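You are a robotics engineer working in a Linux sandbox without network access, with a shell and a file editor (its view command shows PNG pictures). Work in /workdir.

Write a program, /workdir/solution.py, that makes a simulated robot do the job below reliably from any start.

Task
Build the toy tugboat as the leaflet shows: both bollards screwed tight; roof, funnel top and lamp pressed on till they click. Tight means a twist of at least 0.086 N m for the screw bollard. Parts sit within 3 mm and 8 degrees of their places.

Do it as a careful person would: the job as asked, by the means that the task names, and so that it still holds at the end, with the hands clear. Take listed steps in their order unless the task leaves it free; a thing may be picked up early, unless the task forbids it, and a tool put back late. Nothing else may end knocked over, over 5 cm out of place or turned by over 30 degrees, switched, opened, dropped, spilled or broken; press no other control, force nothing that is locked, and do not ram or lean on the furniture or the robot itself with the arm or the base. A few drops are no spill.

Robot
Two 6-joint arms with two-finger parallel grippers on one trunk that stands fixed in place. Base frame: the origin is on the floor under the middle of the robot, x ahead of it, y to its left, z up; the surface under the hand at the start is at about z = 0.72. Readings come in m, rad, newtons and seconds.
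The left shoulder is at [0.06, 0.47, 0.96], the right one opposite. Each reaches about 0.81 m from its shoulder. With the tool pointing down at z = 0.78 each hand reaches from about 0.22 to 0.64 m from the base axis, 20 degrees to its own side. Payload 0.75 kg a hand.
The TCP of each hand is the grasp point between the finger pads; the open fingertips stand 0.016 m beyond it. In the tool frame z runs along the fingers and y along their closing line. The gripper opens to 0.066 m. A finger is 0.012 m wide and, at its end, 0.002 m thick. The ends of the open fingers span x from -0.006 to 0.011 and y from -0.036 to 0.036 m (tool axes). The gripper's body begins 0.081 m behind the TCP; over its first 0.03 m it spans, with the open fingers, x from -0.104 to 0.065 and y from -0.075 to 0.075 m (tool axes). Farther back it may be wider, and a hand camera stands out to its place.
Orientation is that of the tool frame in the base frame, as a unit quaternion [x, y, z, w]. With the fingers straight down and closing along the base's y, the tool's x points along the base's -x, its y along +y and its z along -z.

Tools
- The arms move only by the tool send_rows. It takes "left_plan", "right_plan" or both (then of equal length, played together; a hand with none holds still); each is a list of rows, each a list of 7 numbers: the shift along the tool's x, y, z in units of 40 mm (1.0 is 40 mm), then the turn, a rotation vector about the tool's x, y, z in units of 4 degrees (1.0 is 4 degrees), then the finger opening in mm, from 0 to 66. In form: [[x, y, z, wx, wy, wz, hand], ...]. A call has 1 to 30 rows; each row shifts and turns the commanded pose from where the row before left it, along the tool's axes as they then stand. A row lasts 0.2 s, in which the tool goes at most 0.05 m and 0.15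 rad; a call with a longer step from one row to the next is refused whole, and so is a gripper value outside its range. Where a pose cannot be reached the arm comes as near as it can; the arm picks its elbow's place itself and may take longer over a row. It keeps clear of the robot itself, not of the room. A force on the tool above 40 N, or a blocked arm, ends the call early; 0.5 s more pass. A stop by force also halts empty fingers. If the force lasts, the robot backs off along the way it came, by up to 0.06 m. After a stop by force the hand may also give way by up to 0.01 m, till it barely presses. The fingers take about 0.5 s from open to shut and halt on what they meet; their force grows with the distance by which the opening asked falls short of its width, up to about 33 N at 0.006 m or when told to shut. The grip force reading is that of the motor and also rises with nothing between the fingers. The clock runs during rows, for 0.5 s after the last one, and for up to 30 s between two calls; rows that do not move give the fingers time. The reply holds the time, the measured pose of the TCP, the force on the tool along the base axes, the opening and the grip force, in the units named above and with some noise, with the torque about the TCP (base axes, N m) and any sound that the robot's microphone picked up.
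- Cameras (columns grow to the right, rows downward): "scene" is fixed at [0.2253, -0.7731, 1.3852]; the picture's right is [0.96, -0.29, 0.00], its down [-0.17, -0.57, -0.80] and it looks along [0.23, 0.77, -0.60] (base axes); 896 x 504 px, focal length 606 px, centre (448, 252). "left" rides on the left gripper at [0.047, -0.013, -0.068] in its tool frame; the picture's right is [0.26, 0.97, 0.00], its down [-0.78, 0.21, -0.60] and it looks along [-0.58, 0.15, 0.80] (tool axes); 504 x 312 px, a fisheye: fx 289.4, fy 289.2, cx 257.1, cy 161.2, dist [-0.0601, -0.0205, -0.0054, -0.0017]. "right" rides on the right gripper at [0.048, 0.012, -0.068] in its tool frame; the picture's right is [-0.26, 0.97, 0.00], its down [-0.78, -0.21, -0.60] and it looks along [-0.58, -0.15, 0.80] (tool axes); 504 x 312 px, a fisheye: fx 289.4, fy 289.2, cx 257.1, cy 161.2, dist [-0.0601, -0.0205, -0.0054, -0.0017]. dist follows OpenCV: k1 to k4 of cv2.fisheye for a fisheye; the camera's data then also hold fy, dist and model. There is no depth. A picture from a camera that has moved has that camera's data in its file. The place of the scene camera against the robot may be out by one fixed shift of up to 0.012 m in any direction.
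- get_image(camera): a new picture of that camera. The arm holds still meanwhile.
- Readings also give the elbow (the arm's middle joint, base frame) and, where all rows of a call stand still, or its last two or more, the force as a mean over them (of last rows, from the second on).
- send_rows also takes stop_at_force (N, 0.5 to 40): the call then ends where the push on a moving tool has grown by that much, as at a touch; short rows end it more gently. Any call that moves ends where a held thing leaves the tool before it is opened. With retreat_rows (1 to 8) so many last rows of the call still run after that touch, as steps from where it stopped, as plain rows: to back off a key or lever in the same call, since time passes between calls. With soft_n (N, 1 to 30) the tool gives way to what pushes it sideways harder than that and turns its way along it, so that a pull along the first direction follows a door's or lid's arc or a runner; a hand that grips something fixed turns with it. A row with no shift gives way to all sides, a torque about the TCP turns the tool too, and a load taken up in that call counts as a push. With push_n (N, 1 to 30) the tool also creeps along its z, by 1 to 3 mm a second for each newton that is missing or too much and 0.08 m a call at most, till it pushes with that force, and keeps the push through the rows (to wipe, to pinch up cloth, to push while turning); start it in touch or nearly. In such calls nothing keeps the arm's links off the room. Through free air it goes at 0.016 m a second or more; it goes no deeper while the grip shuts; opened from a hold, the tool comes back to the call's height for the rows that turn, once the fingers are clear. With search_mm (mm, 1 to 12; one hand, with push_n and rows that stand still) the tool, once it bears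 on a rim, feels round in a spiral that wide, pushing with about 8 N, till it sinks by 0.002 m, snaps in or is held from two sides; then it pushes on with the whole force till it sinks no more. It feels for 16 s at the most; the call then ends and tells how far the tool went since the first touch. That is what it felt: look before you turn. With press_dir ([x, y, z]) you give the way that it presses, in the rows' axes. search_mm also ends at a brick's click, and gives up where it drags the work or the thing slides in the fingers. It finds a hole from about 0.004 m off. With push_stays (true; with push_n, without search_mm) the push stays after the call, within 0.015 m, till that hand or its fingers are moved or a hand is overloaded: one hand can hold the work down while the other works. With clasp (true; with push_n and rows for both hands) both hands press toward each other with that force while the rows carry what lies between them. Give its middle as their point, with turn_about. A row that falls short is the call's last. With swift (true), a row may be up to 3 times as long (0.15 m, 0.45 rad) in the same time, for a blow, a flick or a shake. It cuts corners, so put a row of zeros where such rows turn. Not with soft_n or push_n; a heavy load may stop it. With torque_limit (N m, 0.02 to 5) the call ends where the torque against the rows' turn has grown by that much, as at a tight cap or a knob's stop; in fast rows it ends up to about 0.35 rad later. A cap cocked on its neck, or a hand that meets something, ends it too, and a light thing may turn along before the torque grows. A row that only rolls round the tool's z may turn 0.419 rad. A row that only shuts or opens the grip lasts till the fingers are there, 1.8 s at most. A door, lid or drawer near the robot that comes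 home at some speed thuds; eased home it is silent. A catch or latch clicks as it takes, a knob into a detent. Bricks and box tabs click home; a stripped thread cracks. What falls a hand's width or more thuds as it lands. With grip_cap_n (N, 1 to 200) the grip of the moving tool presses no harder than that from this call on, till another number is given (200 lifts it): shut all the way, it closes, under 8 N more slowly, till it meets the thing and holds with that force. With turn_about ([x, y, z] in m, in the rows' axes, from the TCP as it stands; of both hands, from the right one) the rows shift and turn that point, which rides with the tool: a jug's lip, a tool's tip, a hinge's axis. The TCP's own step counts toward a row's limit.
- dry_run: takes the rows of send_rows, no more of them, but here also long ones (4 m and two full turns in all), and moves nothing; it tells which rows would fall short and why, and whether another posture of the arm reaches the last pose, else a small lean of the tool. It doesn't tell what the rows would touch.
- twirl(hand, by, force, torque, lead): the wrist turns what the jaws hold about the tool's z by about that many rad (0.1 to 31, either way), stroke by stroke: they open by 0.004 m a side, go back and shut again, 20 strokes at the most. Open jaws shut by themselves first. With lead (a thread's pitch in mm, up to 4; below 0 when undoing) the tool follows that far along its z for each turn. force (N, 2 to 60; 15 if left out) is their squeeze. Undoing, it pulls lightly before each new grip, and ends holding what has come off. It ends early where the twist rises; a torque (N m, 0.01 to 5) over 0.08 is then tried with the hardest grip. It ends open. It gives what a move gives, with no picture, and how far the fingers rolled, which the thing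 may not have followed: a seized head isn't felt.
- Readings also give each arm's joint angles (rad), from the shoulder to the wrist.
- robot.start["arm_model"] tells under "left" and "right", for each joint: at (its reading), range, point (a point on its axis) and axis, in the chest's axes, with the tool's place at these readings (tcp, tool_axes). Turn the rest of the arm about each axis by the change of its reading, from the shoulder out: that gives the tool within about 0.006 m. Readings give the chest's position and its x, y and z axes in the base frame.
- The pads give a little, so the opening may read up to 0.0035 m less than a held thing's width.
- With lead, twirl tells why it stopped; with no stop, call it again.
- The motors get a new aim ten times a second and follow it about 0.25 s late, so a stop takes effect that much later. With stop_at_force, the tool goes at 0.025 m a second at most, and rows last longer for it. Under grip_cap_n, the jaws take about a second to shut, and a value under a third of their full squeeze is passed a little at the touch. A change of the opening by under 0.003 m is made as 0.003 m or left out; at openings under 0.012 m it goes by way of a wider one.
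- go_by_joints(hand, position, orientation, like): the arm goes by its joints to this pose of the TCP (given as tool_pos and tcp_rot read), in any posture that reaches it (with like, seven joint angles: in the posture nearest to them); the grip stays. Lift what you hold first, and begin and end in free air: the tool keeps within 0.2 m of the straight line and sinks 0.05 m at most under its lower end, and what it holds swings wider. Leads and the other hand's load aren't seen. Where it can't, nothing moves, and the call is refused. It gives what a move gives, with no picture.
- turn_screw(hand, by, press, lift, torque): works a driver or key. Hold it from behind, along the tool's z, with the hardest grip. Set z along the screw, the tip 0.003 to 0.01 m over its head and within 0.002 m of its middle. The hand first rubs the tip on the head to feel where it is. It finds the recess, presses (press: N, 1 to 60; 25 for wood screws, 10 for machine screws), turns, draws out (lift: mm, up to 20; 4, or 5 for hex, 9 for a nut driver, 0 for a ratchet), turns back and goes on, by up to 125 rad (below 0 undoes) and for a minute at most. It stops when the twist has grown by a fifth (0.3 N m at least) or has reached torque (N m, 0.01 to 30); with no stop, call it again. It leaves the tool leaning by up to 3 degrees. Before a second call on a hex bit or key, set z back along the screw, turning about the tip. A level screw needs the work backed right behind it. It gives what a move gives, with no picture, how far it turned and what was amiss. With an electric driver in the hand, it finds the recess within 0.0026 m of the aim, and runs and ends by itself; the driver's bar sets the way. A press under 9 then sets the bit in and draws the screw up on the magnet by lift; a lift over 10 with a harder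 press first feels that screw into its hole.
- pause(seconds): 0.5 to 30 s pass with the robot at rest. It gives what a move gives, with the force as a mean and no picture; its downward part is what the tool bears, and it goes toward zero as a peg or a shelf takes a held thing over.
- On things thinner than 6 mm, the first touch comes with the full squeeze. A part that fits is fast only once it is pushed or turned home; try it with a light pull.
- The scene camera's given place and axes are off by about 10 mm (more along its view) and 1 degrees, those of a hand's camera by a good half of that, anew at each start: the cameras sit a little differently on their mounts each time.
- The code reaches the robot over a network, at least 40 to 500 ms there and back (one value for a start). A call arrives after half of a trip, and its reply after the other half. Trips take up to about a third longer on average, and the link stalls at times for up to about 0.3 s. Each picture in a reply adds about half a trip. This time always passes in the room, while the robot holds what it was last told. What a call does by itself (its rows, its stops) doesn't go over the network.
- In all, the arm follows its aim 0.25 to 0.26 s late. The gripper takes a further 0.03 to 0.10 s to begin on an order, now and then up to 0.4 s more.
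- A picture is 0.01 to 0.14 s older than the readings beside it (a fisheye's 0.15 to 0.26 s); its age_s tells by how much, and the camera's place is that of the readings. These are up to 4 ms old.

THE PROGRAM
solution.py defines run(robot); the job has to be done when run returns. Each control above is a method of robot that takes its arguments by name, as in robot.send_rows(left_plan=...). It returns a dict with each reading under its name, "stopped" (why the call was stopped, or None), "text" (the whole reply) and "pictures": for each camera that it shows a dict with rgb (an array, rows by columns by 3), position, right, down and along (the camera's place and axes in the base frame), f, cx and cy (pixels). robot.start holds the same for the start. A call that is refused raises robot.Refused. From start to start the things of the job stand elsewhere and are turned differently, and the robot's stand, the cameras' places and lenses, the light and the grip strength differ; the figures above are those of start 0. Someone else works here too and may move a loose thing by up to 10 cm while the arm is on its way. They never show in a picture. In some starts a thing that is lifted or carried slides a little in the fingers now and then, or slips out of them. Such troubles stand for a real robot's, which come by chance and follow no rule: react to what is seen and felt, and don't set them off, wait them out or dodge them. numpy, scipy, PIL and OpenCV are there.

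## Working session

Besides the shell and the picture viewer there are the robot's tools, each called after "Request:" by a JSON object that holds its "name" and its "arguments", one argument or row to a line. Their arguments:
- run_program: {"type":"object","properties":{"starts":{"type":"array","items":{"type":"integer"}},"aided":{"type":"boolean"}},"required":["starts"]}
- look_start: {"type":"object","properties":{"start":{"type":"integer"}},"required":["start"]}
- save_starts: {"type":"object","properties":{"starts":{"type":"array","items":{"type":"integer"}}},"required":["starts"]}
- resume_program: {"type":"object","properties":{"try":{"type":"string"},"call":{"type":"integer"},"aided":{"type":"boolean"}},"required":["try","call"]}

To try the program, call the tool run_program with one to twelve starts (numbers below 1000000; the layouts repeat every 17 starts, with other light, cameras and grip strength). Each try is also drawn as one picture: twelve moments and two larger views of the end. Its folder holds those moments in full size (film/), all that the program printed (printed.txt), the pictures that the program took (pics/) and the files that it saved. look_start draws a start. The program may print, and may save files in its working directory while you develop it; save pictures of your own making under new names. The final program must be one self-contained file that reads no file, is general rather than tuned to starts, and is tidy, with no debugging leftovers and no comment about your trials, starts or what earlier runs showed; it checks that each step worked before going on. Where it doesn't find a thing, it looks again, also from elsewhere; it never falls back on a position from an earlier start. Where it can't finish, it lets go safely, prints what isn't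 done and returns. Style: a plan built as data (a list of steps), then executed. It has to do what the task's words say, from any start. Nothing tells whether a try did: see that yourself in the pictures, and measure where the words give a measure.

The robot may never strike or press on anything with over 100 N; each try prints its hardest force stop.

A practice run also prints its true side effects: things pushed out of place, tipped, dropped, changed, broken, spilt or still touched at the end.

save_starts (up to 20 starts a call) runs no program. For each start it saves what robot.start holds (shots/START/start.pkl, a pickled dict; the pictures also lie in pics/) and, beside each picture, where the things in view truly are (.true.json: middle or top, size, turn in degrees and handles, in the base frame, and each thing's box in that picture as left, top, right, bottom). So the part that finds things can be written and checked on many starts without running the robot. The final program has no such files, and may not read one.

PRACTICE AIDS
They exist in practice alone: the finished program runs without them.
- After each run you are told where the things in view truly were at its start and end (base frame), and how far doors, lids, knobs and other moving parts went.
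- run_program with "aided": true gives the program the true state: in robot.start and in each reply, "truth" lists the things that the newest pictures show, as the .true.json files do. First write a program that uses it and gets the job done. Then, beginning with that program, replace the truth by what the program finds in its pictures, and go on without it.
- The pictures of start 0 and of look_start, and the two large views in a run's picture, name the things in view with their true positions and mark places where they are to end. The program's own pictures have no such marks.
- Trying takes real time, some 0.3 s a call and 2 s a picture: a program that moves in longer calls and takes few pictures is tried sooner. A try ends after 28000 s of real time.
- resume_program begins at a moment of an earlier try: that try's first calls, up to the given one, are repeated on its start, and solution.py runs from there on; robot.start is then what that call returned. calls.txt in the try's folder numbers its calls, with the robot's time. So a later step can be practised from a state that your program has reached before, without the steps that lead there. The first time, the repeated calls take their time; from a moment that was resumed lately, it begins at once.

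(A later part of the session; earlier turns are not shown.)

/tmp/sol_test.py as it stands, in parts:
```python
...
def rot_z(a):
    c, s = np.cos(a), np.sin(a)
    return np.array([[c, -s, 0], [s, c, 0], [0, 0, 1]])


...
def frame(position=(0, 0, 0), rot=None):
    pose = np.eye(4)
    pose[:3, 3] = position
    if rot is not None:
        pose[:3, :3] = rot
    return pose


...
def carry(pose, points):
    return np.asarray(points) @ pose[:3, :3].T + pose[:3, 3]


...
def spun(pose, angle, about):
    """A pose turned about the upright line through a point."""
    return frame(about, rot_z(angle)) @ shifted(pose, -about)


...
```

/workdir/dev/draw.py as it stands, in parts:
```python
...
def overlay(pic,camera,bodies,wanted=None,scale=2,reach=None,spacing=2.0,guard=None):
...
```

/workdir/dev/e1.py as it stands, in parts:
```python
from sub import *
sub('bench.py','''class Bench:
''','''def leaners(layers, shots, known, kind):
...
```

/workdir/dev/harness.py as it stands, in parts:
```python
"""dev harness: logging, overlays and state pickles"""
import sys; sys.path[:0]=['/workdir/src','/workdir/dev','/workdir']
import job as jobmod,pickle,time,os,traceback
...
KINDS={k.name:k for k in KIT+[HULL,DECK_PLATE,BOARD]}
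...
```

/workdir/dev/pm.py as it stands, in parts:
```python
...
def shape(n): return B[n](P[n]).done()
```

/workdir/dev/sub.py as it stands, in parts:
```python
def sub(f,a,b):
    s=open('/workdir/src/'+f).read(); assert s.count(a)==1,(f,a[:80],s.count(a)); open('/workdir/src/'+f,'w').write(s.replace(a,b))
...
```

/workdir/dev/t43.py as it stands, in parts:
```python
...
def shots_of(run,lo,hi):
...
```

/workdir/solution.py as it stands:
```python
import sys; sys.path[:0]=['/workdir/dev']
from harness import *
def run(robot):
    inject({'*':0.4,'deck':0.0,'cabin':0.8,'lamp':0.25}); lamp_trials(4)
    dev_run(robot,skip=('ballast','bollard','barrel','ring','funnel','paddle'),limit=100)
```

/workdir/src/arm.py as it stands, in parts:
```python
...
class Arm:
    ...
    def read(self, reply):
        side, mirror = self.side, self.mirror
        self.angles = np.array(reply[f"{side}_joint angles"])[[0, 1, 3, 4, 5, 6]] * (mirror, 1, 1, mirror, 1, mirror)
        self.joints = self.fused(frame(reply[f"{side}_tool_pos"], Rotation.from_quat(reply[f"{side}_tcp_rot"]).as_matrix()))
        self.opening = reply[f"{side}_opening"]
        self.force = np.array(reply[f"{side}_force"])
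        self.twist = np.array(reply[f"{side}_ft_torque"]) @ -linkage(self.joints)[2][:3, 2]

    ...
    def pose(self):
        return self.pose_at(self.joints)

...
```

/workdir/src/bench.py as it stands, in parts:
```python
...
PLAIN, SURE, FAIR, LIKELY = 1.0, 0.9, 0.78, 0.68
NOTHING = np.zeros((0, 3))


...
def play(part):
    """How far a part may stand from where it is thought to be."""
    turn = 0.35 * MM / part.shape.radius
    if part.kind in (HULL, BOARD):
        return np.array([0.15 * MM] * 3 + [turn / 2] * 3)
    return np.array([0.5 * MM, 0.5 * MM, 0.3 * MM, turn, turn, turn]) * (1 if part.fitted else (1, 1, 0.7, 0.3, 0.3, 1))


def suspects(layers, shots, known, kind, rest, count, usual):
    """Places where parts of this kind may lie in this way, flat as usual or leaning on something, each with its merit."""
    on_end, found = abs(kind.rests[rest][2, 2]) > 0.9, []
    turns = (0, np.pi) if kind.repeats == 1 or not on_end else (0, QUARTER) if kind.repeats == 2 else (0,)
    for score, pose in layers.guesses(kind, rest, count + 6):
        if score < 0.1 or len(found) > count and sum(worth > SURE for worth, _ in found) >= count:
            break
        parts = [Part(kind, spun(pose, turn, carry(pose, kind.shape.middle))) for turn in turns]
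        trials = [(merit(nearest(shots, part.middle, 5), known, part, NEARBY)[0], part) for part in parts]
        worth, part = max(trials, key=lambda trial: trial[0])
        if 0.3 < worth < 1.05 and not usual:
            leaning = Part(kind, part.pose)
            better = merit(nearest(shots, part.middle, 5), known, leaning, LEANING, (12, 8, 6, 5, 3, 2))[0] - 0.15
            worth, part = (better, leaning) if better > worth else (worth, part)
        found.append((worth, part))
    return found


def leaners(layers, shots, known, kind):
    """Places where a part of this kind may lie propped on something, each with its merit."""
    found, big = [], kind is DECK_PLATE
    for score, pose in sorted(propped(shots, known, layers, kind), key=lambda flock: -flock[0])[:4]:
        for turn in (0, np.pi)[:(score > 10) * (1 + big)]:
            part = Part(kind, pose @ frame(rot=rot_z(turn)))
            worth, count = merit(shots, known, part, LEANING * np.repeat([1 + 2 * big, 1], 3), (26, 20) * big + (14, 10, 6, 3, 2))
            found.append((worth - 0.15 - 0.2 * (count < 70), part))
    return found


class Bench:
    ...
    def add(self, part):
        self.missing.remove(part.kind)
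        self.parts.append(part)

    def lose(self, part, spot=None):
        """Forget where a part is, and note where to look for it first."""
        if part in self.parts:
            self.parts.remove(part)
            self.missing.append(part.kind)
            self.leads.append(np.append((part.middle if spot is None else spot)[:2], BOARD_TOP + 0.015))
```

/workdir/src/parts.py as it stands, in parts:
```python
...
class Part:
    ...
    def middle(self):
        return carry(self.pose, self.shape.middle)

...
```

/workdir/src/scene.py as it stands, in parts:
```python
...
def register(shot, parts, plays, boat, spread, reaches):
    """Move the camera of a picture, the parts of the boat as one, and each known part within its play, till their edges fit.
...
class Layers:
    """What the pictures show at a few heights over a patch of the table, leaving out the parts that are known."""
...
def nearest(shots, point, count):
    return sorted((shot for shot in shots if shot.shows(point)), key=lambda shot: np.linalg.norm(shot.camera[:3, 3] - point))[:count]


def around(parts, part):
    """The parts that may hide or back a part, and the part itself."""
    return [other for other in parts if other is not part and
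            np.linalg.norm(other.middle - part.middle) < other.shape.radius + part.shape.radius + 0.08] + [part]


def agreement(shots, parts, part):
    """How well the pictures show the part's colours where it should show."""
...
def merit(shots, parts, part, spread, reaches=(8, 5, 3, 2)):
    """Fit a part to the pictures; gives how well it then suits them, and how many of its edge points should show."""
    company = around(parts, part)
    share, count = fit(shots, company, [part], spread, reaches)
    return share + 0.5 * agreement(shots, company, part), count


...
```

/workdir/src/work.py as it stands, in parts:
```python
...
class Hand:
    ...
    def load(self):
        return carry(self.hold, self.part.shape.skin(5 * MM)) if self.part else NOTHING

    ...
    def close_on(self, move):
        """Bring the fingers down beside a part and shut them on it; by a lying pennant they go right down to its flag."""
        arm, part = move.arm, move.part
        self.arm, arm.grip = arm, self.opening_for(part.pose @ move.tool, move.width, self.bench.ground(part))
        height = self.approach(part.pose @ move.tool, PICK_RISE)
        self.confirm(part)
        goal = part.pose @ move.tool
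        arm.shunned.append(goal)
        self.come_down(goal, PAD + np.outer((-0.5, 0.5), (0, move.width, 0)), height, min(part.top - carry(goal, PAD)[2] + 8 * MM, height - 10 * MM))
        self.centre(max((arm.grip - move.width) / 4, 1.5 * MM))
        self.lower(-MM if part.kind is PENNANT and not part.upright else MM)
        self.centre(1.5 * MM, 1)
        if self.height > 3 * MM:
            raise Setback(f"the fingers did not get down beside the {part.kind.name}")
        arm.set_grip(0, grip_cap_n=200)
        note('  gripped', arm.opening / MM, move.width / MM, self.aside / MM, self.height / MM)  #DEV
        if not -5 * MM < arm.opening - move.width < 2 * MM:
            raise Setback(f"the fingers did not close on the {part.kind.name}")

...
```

```bash
cd /workdir; sed -n '/^ 345 /,$p' runs/034_start24/log.txt | grep -v "seek\|doubtful" | cut -c1-170 | sed -n '1,12p;60,150p'
```

```text
 345     steer 2.25 0.00 [-2.1 0.7 2.8] 2.21 owed 1.77 F [-1.2 -1.4 0.8]
 346     steer 1.50 0.00 [0.0 0.0 1.2] 0.08 owed 0.00 F [-0.5 -0.8 0.9]
 347   gripped 13.60 14.40 0.43 1.23
 348     in hand 3 0.50 [0.3 0.1 -0.0 -0.0 -0.1 0.1]
 348   look 0.00 trim [0.1 -0.1 -0.2 0.0 0.0 0.0] host None/boat/[1.5 -0.5 0.6] o0348
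 349   low route 28 [48.4 48.4 53.3 53.4 53.4 53.4 83.0 116.2 145.7 171.6 193.7 212.3 227.2 234.4]
 352     in hand 1 0.34 [0.0 0.0 0.1 -0.1 -0.1 0.0]
 352     in hand 7 0.50 [0.0 -0.0 -0.0 -0.2 -1.3 0.0]
 352     slid? 0.16 0.51
 352   look 0.85 trim [-0.9 -0.2 -0.1 -0.0 -0.1 -0.0] host [-0.0 0.0 -0.0 -0.0 0.0 0.0]/boat/[1.7 -0.6 0.7] o0352
 354     in hand 1 0.35 [0.0 -0.1 -0.0 -0.1 -0.1 0.0]
 354     in hand 7 0.50 [-2.7 -0.1 -0.5 0.1 -1.4 0.0]
 410     steer -0.69 0.00 [-4.3 3.0 -3.3] 5.28 owed 0.00 F [-0.5 0.5 0.6]
 411     steer -3.32 0.00 [-8.3 8.4 -3.4] 11.82 owed 0.00 F [-3.8 -1.2 5.0]
 412     steer -3.43 0.00 [4.2 -5.9 0.0] 7.29 owed 0.00 F [0.2 0.4 0.0]
 413     steer 0.02 0.00 [-1.5 0.0 -0.1] 1.48 owed 0.00 F [0.4 0.0 0.1]
 414     steer -0.10 0.00 [-2.4 0.8 -0.2] 2.53 owed 0.00 F [-0.9 -0.9 0.1]
 415     steer -0.24 0.00 [-1.8 0.6 -0.7] 1.93 owed 0.00 F [-1.7 -0.4 0.3]
 415   pushed -0.66 1.93 [-1.7 -0.4 0.3]
 427   found lamp 1.05 [469.0 -202.3 785.2] 90.00
 427 lamp push right 32.12 [10.1 33.7 8.3] [-25.7 -30.6 0.0] toll 4.41 at [6.4 7.6 6.9]
 430   look 0.83 trim [-0.6 0.7 -0.2 -0.0 0.0 0.0] part 1.09/92 [-0.0 -0.5 -0.3 0.2 -0.0 -0.0] None/boat/[2.8 0.9 0.6] o0430
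 432     steer 10.00 0.00 [-2.2 -1.1 1.4] 2.43 owed 0.00 F [1.0 0.2 0.8]
 433     steer 1.50 0.00 [-1.7 -0.3 -1.1] 1.76 owed 0.00 F [-0.7 0.1 0.2]
 434     steer -1.13 0.00 [-1.0 3.0 -4.8] 3.17 owed 0.00 F [-3.6 -0.4 1.8]
 435     steer -4.75 0.00 [5.1 0.3 -0.5] 5.06 owed 0.00 F [0.8 0.1 0.5]
 436     steer -0.48 0.00 [2.0 1.4 -0.5] 2.47 owed 0.00 F [0.3 1.1 0.3]
 437     steer -0.48 0.00 [6.1 3.6 3.1] 7.12 owed 0.00 F [0.9 1.1 -0.2]
 438     steer 3.06 0.00 [1.5 2.7 -1.3] 3.09 owed 0.00 F [-0.2 -0.3 0.4]
 439     steer -1.35 0.00 [1.5 0.5 -0.1] 1.61 owed 0.00 F [0.1 0.2 0.5]
 439   pushed -0.10 1.61 [0.1 0.2 0.5]
 451   found lamp 1.13 [446.1 -237.6 785.2] 90.00
 451 lamp right tilt -45.00 toll 4.30 
 454   look 0.83 trim [0.8 0.6 -0.0 -0.1 0.0 -0.0] part 1.16/94 [0.0 -0.8 -0.1 -0.3 0.0 0.0] None/boat/[2.8 1.1 0.7] o0454
 456     steer 10.00 0.00 [-0.7 -0.8 3.9] 1.09 owed 0.00 F [-0.7 0.7 0.6]
 457     steer 2.92 0.00 [-0.2 -0.7 2.5] 0.71 owed 1.53 F [-0.6 0.7 0.9]
 458     steer 1.50 0.00 [0.8 -1.2 0.2] 1.48 owed 0.00 F [-0.5 -0.4 3.5]
 459   gripped 13.60 14.40 1.84 0.35
 460     in hand 3 0.61 [1.2 -0.1 0.0 -0.0 -0.0 -0.3]
 460   look 0.72 trim [1.2 0.7 -0.1 -0.1 0.1 0.0] host None/boat/[2.5 1.4 0.7] o0460
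 461   low route 44 [100.7 152.0 168.2 182.9 196.4 199.4 201.4 209.1 218.2 226.0 226.6 226.6 228.3 230.9 232.2 233.2 237.3 237.6 237.6 237.6 237.6 237.7]
 465     in hand 1 0.54 [-0.0 -0.2 -0.1 0.4 -0.1 -0.0]
 465     in hand 7 0.55 [-2.6 -0.3 0.8 0.2 -0.6 -0.0]
 465     slid? 0.02 1.15
 465   look 0.93 trim [-0.1 0.5 -0.4 0.1 -0.1 -0.0] host [-0.0 0.0 0.0 0.0 0.0 0.0]/boat/[2.8 0.7 0.5] o0465
 467     in hand 1 0.58 [-0.1 -0.0 0.0 0.2 -0.1 -0.0]
 467     in hand 7 0.62 [-0.7 -0.1 0.3 0.2 0.7 -0.1]
 467     slid? 0.04 0.41
 467   look 0.86 trim [-0.1 0.3 -0.5 0.1 -0.1 0.0] host [-0.0 0.1 0.0 -0.0 0.0 -0.0]/boat/[2.8 0.7 0.4] o0467
 468     steer 0.00 0.00 [-0.8 -1.2 12.8] 1.43 owed 0.00 F [1.6 2.5 0.7]
 469     steer 0.00 0.00 [0.1 -0.5 12.2] 0.56 owed 0.00 F [-1.0 -0.5 0.0]
 470     steer 0.00 0.00 [0.3 0.1 11.5] 0.32 owed 0.00 F [-0.2 -0.2 0.2]
 471     steer 6.00 0.00 [0.3 -0.0 9.6] 0.33 owed 4.08 F [1.2 0.8 0.8]
 472     steer 1.00 3.00 [0.0 -2.0 7.9] 1.97 owed 0.00 F [-3.4 -4.4 2.2]
 473     steer 5.00 0.00 [1.8 -0.4 7.5] 1.83 owed 4.60 F [-0.1 1.3 8.5]
 474     steer 1.00 4.00 [2.0 0.5 7.7] 2.03 owed 5.60 F [-1.0 -0.5 5.4]
 474   put False 7.71 2.03
 477     in hand 1 0.57 [-0.1 0.0 -0.0 0.1 -0.1 -0.0]
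 477     in hand 7 0.63 [-2.5 -0.2 0.8 0.1 -0.5 -0.0]
 477     slid? 0.06 0.96
 477   look 0.83 trim [-0.1 0.3 -0.5 0.1 -0.1 0.0] host [0.0 0.1 0.1 -0.1 0.1 -0.0]/boat/[2.9 0.9 0.5] o0477
 478     steer 0.00 0.00 [-1.3 -0.1 15.6] 1.33 owed 0.00 F [-0.5 -0.6 -0.7]
 479     steer 0.00 0.00 [0.2 0.7 16.4] 0.71 owed 0.00 F [1.1 1.6 -0.4]
 480     steer 0.00 0.00 [-0.0 -0.4 17.4] 0.36 owed 0.00 F [-1.3 -1.1 -0.9]
 481     steer 6.00 0.00 [-0.5 -0.9 8.0] 1.00 owed 0.00 F [-2.5 -3.6 -0.1]
 482     steer 6.00 0.00 [0.6 -1.4 7.8] 1.56 owed 5.81 F [-1.9 -4.6 4.1]
 483     steer 1.00 3.00 [1.6 0.1 7.3] 1.60 owed 6.31 F [0.4 1.4 7.4]
 484     steer 1.00 4.00 [-0.0 -1.0 7.5] 1.05 owed 7.31 F [-2.1 -2.3 7.1]
 484   put False 7.49 1.05
 487     in hand 1 0.62 [-0.1 0.0 -0.0 0.1 -0.1 -0.0]
 487     in hand 7 0.63 [-0.8 -0.0 0.3 0.1 0.9 -0.1]
 487     slid? 0.01 0.51
 487   look 0.83 trim [-0.0 0.4 -0.4 0.1 -0.1 -0.0] host [0.0 -0.0 0.1 -0.1 0.0 0.0]/boat/[3.1 0.9 0.4] o0487
 488     steer 0.00 0.00 [1.9 0.9 14.2] 2.10 owed 0.00 F [2.9 2.9 -0.7]
 489     steer 0.00 0.00 [-0.2 -0.2 15.3] 0.32 owed 0.00 F [0.7 -0.5 -1.0]
 490     steer 6.00 0.00 [0.5 -0.1 11.4] 0.50 owed 2.09 F [-0.3 -1.3 0.8]
 491     steer 3.91 0.00 [0.3 -1.4 7.5] 1.46 owed 0.10 F [-1.8 -2.8 2.5]
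 492     steer 5.74 0.00 [1.6 -1.9 7.5] 2.52 owed 5.75 F [-2.0 -3.0 4.6]
 493     steer 1.00 3.00 [2.5 -0.5 7.0] 2.50 owed 6.35 F [-0.4 -0.4 7.9]
 494     steer 1.00 4.00 [1.0 -0.8 7.1] 1.28 owed 7.35 F [0.5 0.7 9.2]
 494   put False 7.15 1.28
 497     in hand 1 0.60 [-0.1 0.0 -0.0 -0.1 -0.1 -0.0]
 497     in hand 7 0.60 [-0.7 -0.0 0.3 0.0 0.9 -0.0]
 497     slid? 0.00 0.49
 497   look 0.72 trim [-0.0 0.4 -0.4 0.1 -0.1 -0.0] host [0.0 -0.0 0.1 -0.0 0.1 -0.0]/boat/[3.1 0.9 0.4] o0497
 498     steer 0.00 0.00 [-0.7 -0.1 18.8] 0.74 owed 0.00 F [1.1 1.5 -1.1]
 499     steer 0.00 0.00 [-1.1 -0.7 18.3] 1.27 owed 0.00 F [2.1 2.1 0.2]
 500     steer 0.00 0.00 [-0.8 0.4 19.9] 0.93 owed 0.00 F [-1.5 -1.2 -0.6]
 501     steer 0.00 0.00 [0.3 0.7 21.4] 0.80 owed 0.00 F [1.7 2.1 0.4]
 502     steer 0.00 0.00 [0.2 0.7 21.1] 0.74 owed 0.00 F [1.8 1.6 -0.9]
 503     steer 6.00 0.00 [-0.7 -0.1 11.2] 0.70 owed 0.00 F [-2.1 -2.9 0.0]
 504     steer 6.00 0.00 [-1.0 -0.5 7.8] 1.11 owed 2.59 F [-1.7 -3.0 2.4]
 505     steer 3.41 0.00 [0.1 -0.4 7.6] 0.42 owed 5.81 F [-0.5 -2.1 3.1]
 506     steer 1.00 3.00 [1.1 -0.7 7.3] 1.29 owed 6.53 F [0.0 0.3 8.9]
 507     steer 1.00 4.00 [1.4 0.9 7.2] 1.62 owed 7.42 F [1.9 2.1 10.1]
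 507   put False 7.20 1.62
 510     in hand 1 0.63 [-0.0 -0.0 -0.0 -0.2 -0.1 0.0]
 510     in hand 7 0.64 [-0.6 -0.1 0.3 -0.1 1.1 0.0]
 510     slid? 0.01 0.48
 510   look 0.84 trim [0.0 0.4 -0.4 0.1 -0.1 -0.0] host [-0.0 -0.1 0.0 -0.0 0.0 0.0]/boat/[2.9 1.1 0.3] o0510
 511     steer 0.00 0.00 [0.5 -1.9 15.7] 1.90 owed 0.00 F [3.7 4.7 -0.3]
 512     steer 0.00 0.00 [-0.4 -1.7 16.3] 1.78 owed 0.00 F [-1.3 -2.5 -0.8]
 513     steer 0.00 0.00 [0.1 -0.6 16.8] 0.61 owed 0.00 F [0.7 0.9 -1.3]
```

```bash
cd /workdir; grep -h -B1 "did not close" runs/03[1-4]*/log.txt | grep gripped | awk '{print $3,$4}' | sort | uniq -c | sort -rn | head -20; echo; grep -h "!! setback" runs/03[23]*/log.txt | sed 's/^ *[0-9]* //' | sort | uniq -c | sort -rn | head -40; cat build.py; cat src/head.txt
```

```text
      6 0.00 11.50

     12 !! setback cabin there is no way to grip the cabin
      6 !! setback aft ballast weight injected drop
      4 !! setback fore bollard the bollard did not come tight
      4 !! setback deck injected drop
      3 !! setback deck no deck is to be seen
      2 !! setback port barrel the barrel is not where it was
      2 !! setback pennant the pennant cannot be placed as it is held
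      2 !! setback lamp the lamp did not go in
      2 !! setback deck the deck is not where it was
      2 !! setback aft bollard injected drop
      1 !! setback upper red funnel ring the red funnel ring did not go in
      1 !! setback port life ring injected drop
      1 !! setback fore bollard the left arm was stopped: stopped in row 9 (left hand): the held thing left the tool; the commanded pose is now the measured one
      1 !! setback fore ballast weight no ballast weight is to be seen
      1 !! setback fore ballast weight injected drop
      1 !! setback clearing the way injected drop
      1 !! setback cabin the right arm was stopped: stopped in row 12 (right hand): the held thing left the tool; the commanded pose is now the measured one
      1 !! setback cabin injected drop
      1 !! setback aft bollard the bollard did not come tight
"""concatenate the sources into one tidy file"""
import re,sys
ORDER='geo vis arm parts space scene bench plan steps work job'.split()
out=[open('/workdir/src/head.txt').read().rstrip('\n')+'\n']
for name in ORDER:
    lines=[l for l in open(f'/workdir/src/{name}.py').read().split('\n') if '#DEV' not in l and not re.match(r'from \w+ import \*',l)]
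    out.append('\n'.join(lines).strip('\n')+'\n')
text=out[0]+out[1]+''.join('\n\n'+t for t in out[2:])
text=re.sub(r'\n{4,}','\n\n\n',text)
open(sys.argv[1] if len(sys.argv)>1 else '/workdir/solution.py','w').write(text)
"""Builds the toy tugboat.

The hands' cameras survey the table: models of the parts are fitted to the pictures, which also calibrates the arms.
Then the list STEPS is worked through. Each part is gripped, lowered into its seat, screwed or pressed if that is asked,
and looked at in its place. A step that goes wrong is taken up anew from a fresh look.
"""
```

```bash
cd /workdir; cp -r src src_bak_034; cat dev/sub.py; cat > /tmp/e.py <<'EOF'
import sys; sys.path[:0]=['/workdir/dev']
from sub import *
sub('bench.py','''        parts = [Part(kind, spun(pose, turn, carry(pose, kind.shape.middle))) for turn in turns]
''','''        poses = [pose] if on_end or kind is not CABIN_BOX else [pose, pose @ END_FOR_END]
        parts = [Part(kind, spun(each, turn, carry(each, kind.shape.middle))) for each in poses for turn in turns]
''')
sub('bench.py','''        for turn in (0, np.pi)[:(score > 10) * (1 + big)]:
            part = Part(kind, pose @ frame(rot=rot_z(turn)))
''','''        for way in (pose, pose @ END_FOR_END)[:(score > 10) * (2 if kind in (DECK_PLATE, CABIN_BOX) else 1)]:
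            part = Part(kind, way)
''')
sub('bench.py','''NOTHING = np.zeros((0, 3))
''','''NOTHING, END_FOR_END = np.zeros((0, 3)), frame(rot=rot_z(np.pi))
''')
sub('work.py','''        if not -5 * MM < arm.opening - move.width < 2 * MM:
''','''        if arm.opening < 2 * MM:
            self.bench.lose(part)
        if not -5 * MM < arm.opening - move.width < 2 * MM:
''')
EOF
python3 /tmp/e.py; cat dev/t56.py | head -40
```

```text
def sub(f,a,b):
    s=open('/workdir/src/'+f).read(); assert s.count(a)==1,(f,a[:80],s.count(a)); open('/workdir/src/'+f,'w').write(s.replace(a,b))
def between(f,a,b,new):
    """replace from the start of a up to the start of b"""
    s=open('/workdir/src/'+f).read(); assert s.count(a)==1,(f,a,s.count(a)); i=s.index(a); j=s.index(b,i+1) if b else len(s); open('/workdir/src/'+f,'w').write(s[:i]+new+s[j:])
from t43 import *
def case(run,lo,hi,kind,c,show=False):
    st=pickle.load(open(sorted(glob.glob(f'/workdir/runs/{run}/state*.pkl'))[-1],'rb'))
    shots,_=shots_of(run,lo,hi)
    o=pickle.load(open(f'/workdir/runs/{run}/o{hi:04d}.pkl','rb')); P=[Part(KINDS[k],p) for k,p in o['parts']]
    for p in P: p.fitted=p.kind in(HULL,BOARD) or p.middle[2]>0.775
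    first=[p.pose.copy() for p in P]
    for s in shots:
        register(s,P,{p:play(p) for p in P},[p for p in P if p.fitted and p.kind is not BOARD],DRIFT,(8,4,2))
        for p,f in zip(P,first): p.pose=f.copy()
    c=np.array(c); t=time.time(); Ly=Layers(shots,P,c-0.15,c+0.15,2*MM)
    out=sorted(propped(shots,P,Ly,kind),key=lambda x:-x[0]); t=time.time()-t; res=[]
    for sc,pose in out:
        res.append(max([(merit(shots,P,d,LEANING*(3,3,3,1,1,1),(26,20,14,10,6,3,2))[0],sc,d) for d in (Part(kind,pose),Part(kind,pose@frame(rot=rot_z(np.pi))))],key=lambda x:x[0]))
    print(run,lo,len(shots),f'{t:.1f}s',' | '.join(f'{sc:.0f} {w:.2f} {(d.middle*1000).round().astype(int).tolist()} {np.degrees(lean(d.pose)):.0f}' for w,sc,d in res),flush=True)
    d=max(res,key=lambda x:x[0])[2]
    if show: cv2.imwrite('/workdir/v/a.png',np.hstack([overlay(s.picture,s.camera,[(p.shape,p.pose) for p in P+[d]],reach=2,spacing=3.0) for s in shots]))
    return d
if __name__=='__main__':
    d=case('033_start46',1054,1063,CABIN_BOX,(0.525,-0.02),True); pickle.dump(d.pose,open('cab46.pkl','wb'))
    case('033_start46',1064,1073,CABIN_BOX,(0.67,-0.07))
    case('032_start4',406,414,DECK_PLATE,(0.555,0.03)); case('032_start4',435,445,DECK_PLATE,(0.43,0.12)); case('032_start4',415,423,DECK_PLATE,(0.555,0.02)); case('032_start4',468,478,DECK_PLATE,(0.43,-0.06))
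    case('033_start37',657,665,CABIN_BOX,(0.52,0)); case('033_start37',678,688,CABIN_BOX,(0.668,-0.11)); case('033_start37',727,735,CABIN_BOX,(0.58,0.12)); case('033_start37',774,782,CABIN_BOX,(0.58,-0.055))
    case('033_start37',878,886,CABIN_BOX,(0.58,-0.245))
```

```bash
cd /workdir/dev; cat > t60.py <<'EOF'
from t43 import *
run,lo,hi=sys.argv[1],int(sys.argv[2]),int(sys.argv[3]); kind=KINDS[sys.argv[4]]; c=np.array([float(sys.argv[5]),float(sys.argv[6])]); reach=float(sys.argv[7])
shots,_=shots_of(run,lo,hi)
o=pickle.load(open(f'/workdir/runs/{run}/o{hi:04d}.pkl','rb')); P=[Part(KINDS[k],p) for k,p in o['parts']]
for p in P: p.fitted=p.kind in(HULL,BOARD) or p.middle[2]>0.775
first=[p.pose.copy() for p in P]
for s in shots:
    register(s,P,{p:play(p) for p in P},[p for p in P if p.fitted and p.kind is not BOARD],DRIFT,(8,4,2))
    for p,f in zip(P,first): p.pose=f.copy()
Ly=Layers(shots,P,c-reach,c+reach,2*MM)
for rest in range(len(kind.rests)):
    for w,p in suspects(Ly,shots,P,kind,rest,1,False):
        if w>0.6: print(rest,round(w,2),(p.middle*1000).round(),p.pose[:3,0].round(2),p.pose[:3,2].round(2))
EOF
python3 t60.py 034_start25 473 481 cabin 0.63 -0.273 0.11; cd ..; python3 build.py; wc solution.py; python3 -m pyflakes solution.py 2>&1 | head; python3 -c "
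import importlib.util,time;t=time.time();s=importlib.util.spec_from_file_location('s','/workdir/solution.py');m=importlib.util.module_from_spec(s);s.loader.exec_module(m);print(time.time()-t)"; grep -n "note(" solution.py | head
```

```text
1 1.12 [ 674. -327.  748.] [ 1.   -0.02  0.  ] [0.02 1.   0.  ]
2 1.12 [ 674. -327.  748.] [ 1.   -0.02  0.  ] [0.02 1.   0.  ]
5 0.92 [ 675. -327.  747.] [ 1.   -0.02  0.01] [ 0.02  1.   -0.01]
  2657  17396 143595 solution.py
python3.13: No module named pyflakes
0.511207103729248
```

```bash
cd /workdir/dev; cat >> t60.py <<'EOF'
best=max((x for rest in range(len(kind.rests)) for x in suspects(Ly,shots,P,kind,rest,1,False)),key=lambda x:x[0])[1]
ims=[]
for pose in (best.pose,best.pose@END_FOR_END):
    d=Part(kind,pose); sh=nearest(shots,d.middle,5)
    print(len(sh),merit(sh,P,d,NEARBY),fit(sh,around(P,d),[d],NEARBY,(2,)),agreement(sh,around(P,d),d),d.middle)
    ims.append(np.hstack([overlay(s.picture,s.camera,[(p.shape,p.pose) for p in [d]],reach=2,spacing=3.0) for s in shots]))
im=np.vstack(ims); cv2.imwrite('/workdir/v/a.png',cv2.resize(im,None,fx=2000/im.shape[1],fy=2000/im.shape[1]))
EOF
python3 t60.py 034_start25 473 481 cabin 0.63 -0.273 0.11
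```

```text
1 1.12 [ 674. -327.  748.] [ 1.   -0.02  0.  ] [0.02 1.   0.  ]
2 1.12 [ 674. -327.  748.] [ 1.   -0.02  0.  ] [0.02 1.   0.  ]
5 0.92 [ 675. -327.  747.] [ 1.   -0.02  0.01] [ 0.02  1.   -0.01]
1 (1.1305718657423238, 300) (0.7114754098360656, 300) 0.83163553 [ 0.67 -0.33  0.75]
1 (1.0974534791855772, 358) (0.6823204419889503, 357) 0.83953506 [ 0.67 -0.33  0.75]
```

View /workdir/v/a.png

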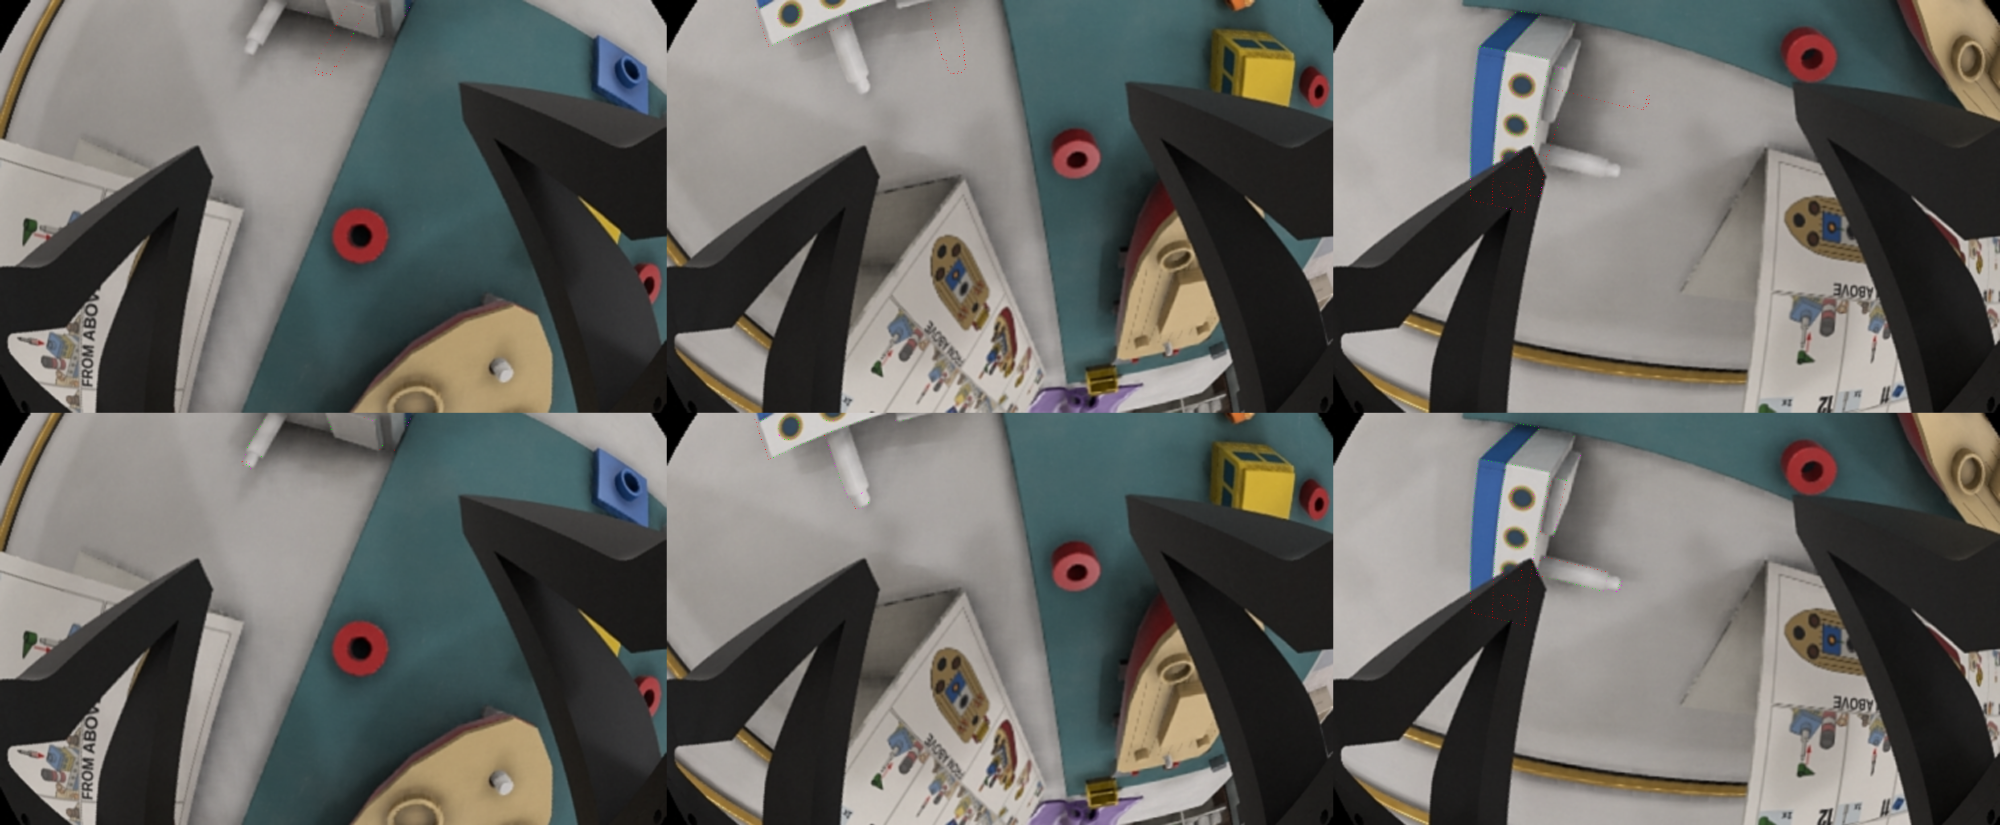

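```bash
cd /workdir; cat > /tmp/e.py <<'EOF'
import sys; sys.path[:0]=['/workdir/dev']
from sub import *
sub('bench.py','''        poses = [pose] if on_end or kind is not CABIN_BOX else [pose, pose @ END_FOR_END]
        parts = [Part(kind, spun(each, turn, carry(each, kind.shape.middle))) for each in poses for turn in turns]
''','''        parts = [Part(kind, spun(pose, turn, carry(pose, kind.shape.middle))) for turn in turns]
''')
sub('work.py','''        if arm.opening < 2 * MM:
            self.bench.lose(part)
''','''        if arm.opening < 2 * MM and part.kind is CABIN_BOX:
            part.pose = part.pose @ END_FOR_END  # its white post hardly shows on a white table, and may be at the other end
        elif arm.opening < 2 * MM:
            self.bench.lose(part)
''')
EOF
python3 /tmp/e.py; python3 build.py; cat > /tmp/names.py <<'EOF'
import ast,builtins,sys
t=ast.parse(open('/workdir/solution.py').read())
defs=set(dir(builtins)); uses={}
for n in ast.walk(t):
    if isinstance(n,(ast.FunctionDef,ast.ClassDef)): defs.add(n.name)
    if isinstance(n,ast.arg): defs.add(n.arg)
    if isinstance(n,ast.alias): defs.add((n.asname or n.name).split('.')[0])
    if isinstance(n,ast.ExceptHandler) and n.name: defs.add(n.name)
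    if isinstance(n,ast.Name):
        if isinstance(n.ctx,ast.Store): defs.add(n.id)
        else: uses[n.id]=uses.get(n.id,0)+1
    if isinstance(n,ast.Attribute) and isinstance(n.ctx,ast.Load): uses[n.attr]=uses.get(n.attr,0)+1
print('undefined',[n.id for n in ast.walk(t) if isinstance(n,ast.Name) and n.id not in defs])
print('unused',sorted({n.name for n in ast.walk(t) if isinstance(n,(ast.FunctionDef,ast.ClassDef)) and n.name not in uses and not n.name.startswith('__')}|{n.id for n in ast.walk(t) if isinstance(n,ast.Name) and n.id not in uses}|{n.attr for n in ast.walk(t) if isinstance(n,ast.Attribute) and n.attr not in uses}))
stores={n.attr for n in ast.walk(t) if isinstance(n,ast.Attribute) and isinstance(n.ctx,ast.Store)}|defs
print('attrs',sorted({n.attr for n in ast.walk(t) if isinstance(n,ast.Attribute) and n.attr not in stores and not (isinstance(n.value,ast.Name) and n.value.id in('np','cv2','Rotation'))}))
EOF
python3 /tmp/names.py; (while true; do echo $(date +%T) $(free -m | awk '/Mem/{print $3,$7}'); sleep 60; done > /tmp/mem.log 2>&1 &)
```

```text
undefined []
unused ['_', 'quality']
attrs ['Refused', 'T', '__dict__', 'accumulate', 'append', 'argmax', 'argmin', 'as_matrix', 'as_quat', 'as_rotvec', 'astype', 'body', 'copy', 'default_rng', 'discard', 'extend', 'fromkeys', 'get', 'get_image', 'items', 'join', 'mean', 'norm', 'pop', 'prod', 'random', 'ravel', 'remove', 'repeat', 'reshape', 'setdefault', 'solve', 'tolist', 'transpose', 'uniform', 'update', 'values']
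```

```bash
cd /workdir; grep -n "quality\|\.body\|__dict__" solution.py | cut -c1-170
```

```text
356:        self.__dict__.update(fields)
359:        return Edges(**{k: v[keep] if isinstance(v, np.ndarray) else v for k, v in self.__dict__.items()})
390:        beyond, mine = depth[part] - edges.depth[:, None], owner[part] == edges.body
1686:        self.quality = calibrate(everything, self.parts, self.parts, (5, 3, 2))
```

```bash
cd /workdir; sed -i 's/        self.quality = calibrate(everything/        calibrate(everything/' src/bench.py; grep -n "\.quality" dev/*.py | head -3; python3 build.py; cp solution.py final_035.py
```

```text
dev/ba.py:39:        pic.quality=fitcam(pic,bodies,(28,20,12,8,5,3),list(range(1,len(W))))
dev/ba.py:40:        print(i,pic.tag,round(pic.quality,2),(step_of(inverse(pic.given)@pic.cam)*([1000]*3+[57.3]*3)).round(1),end=' | ' if i%2==0 else '\n')
dev/ba.py:42:    pickle.dump([(p.cam,p.quality) for p in D],open('cams0.pkl','wb'))
```

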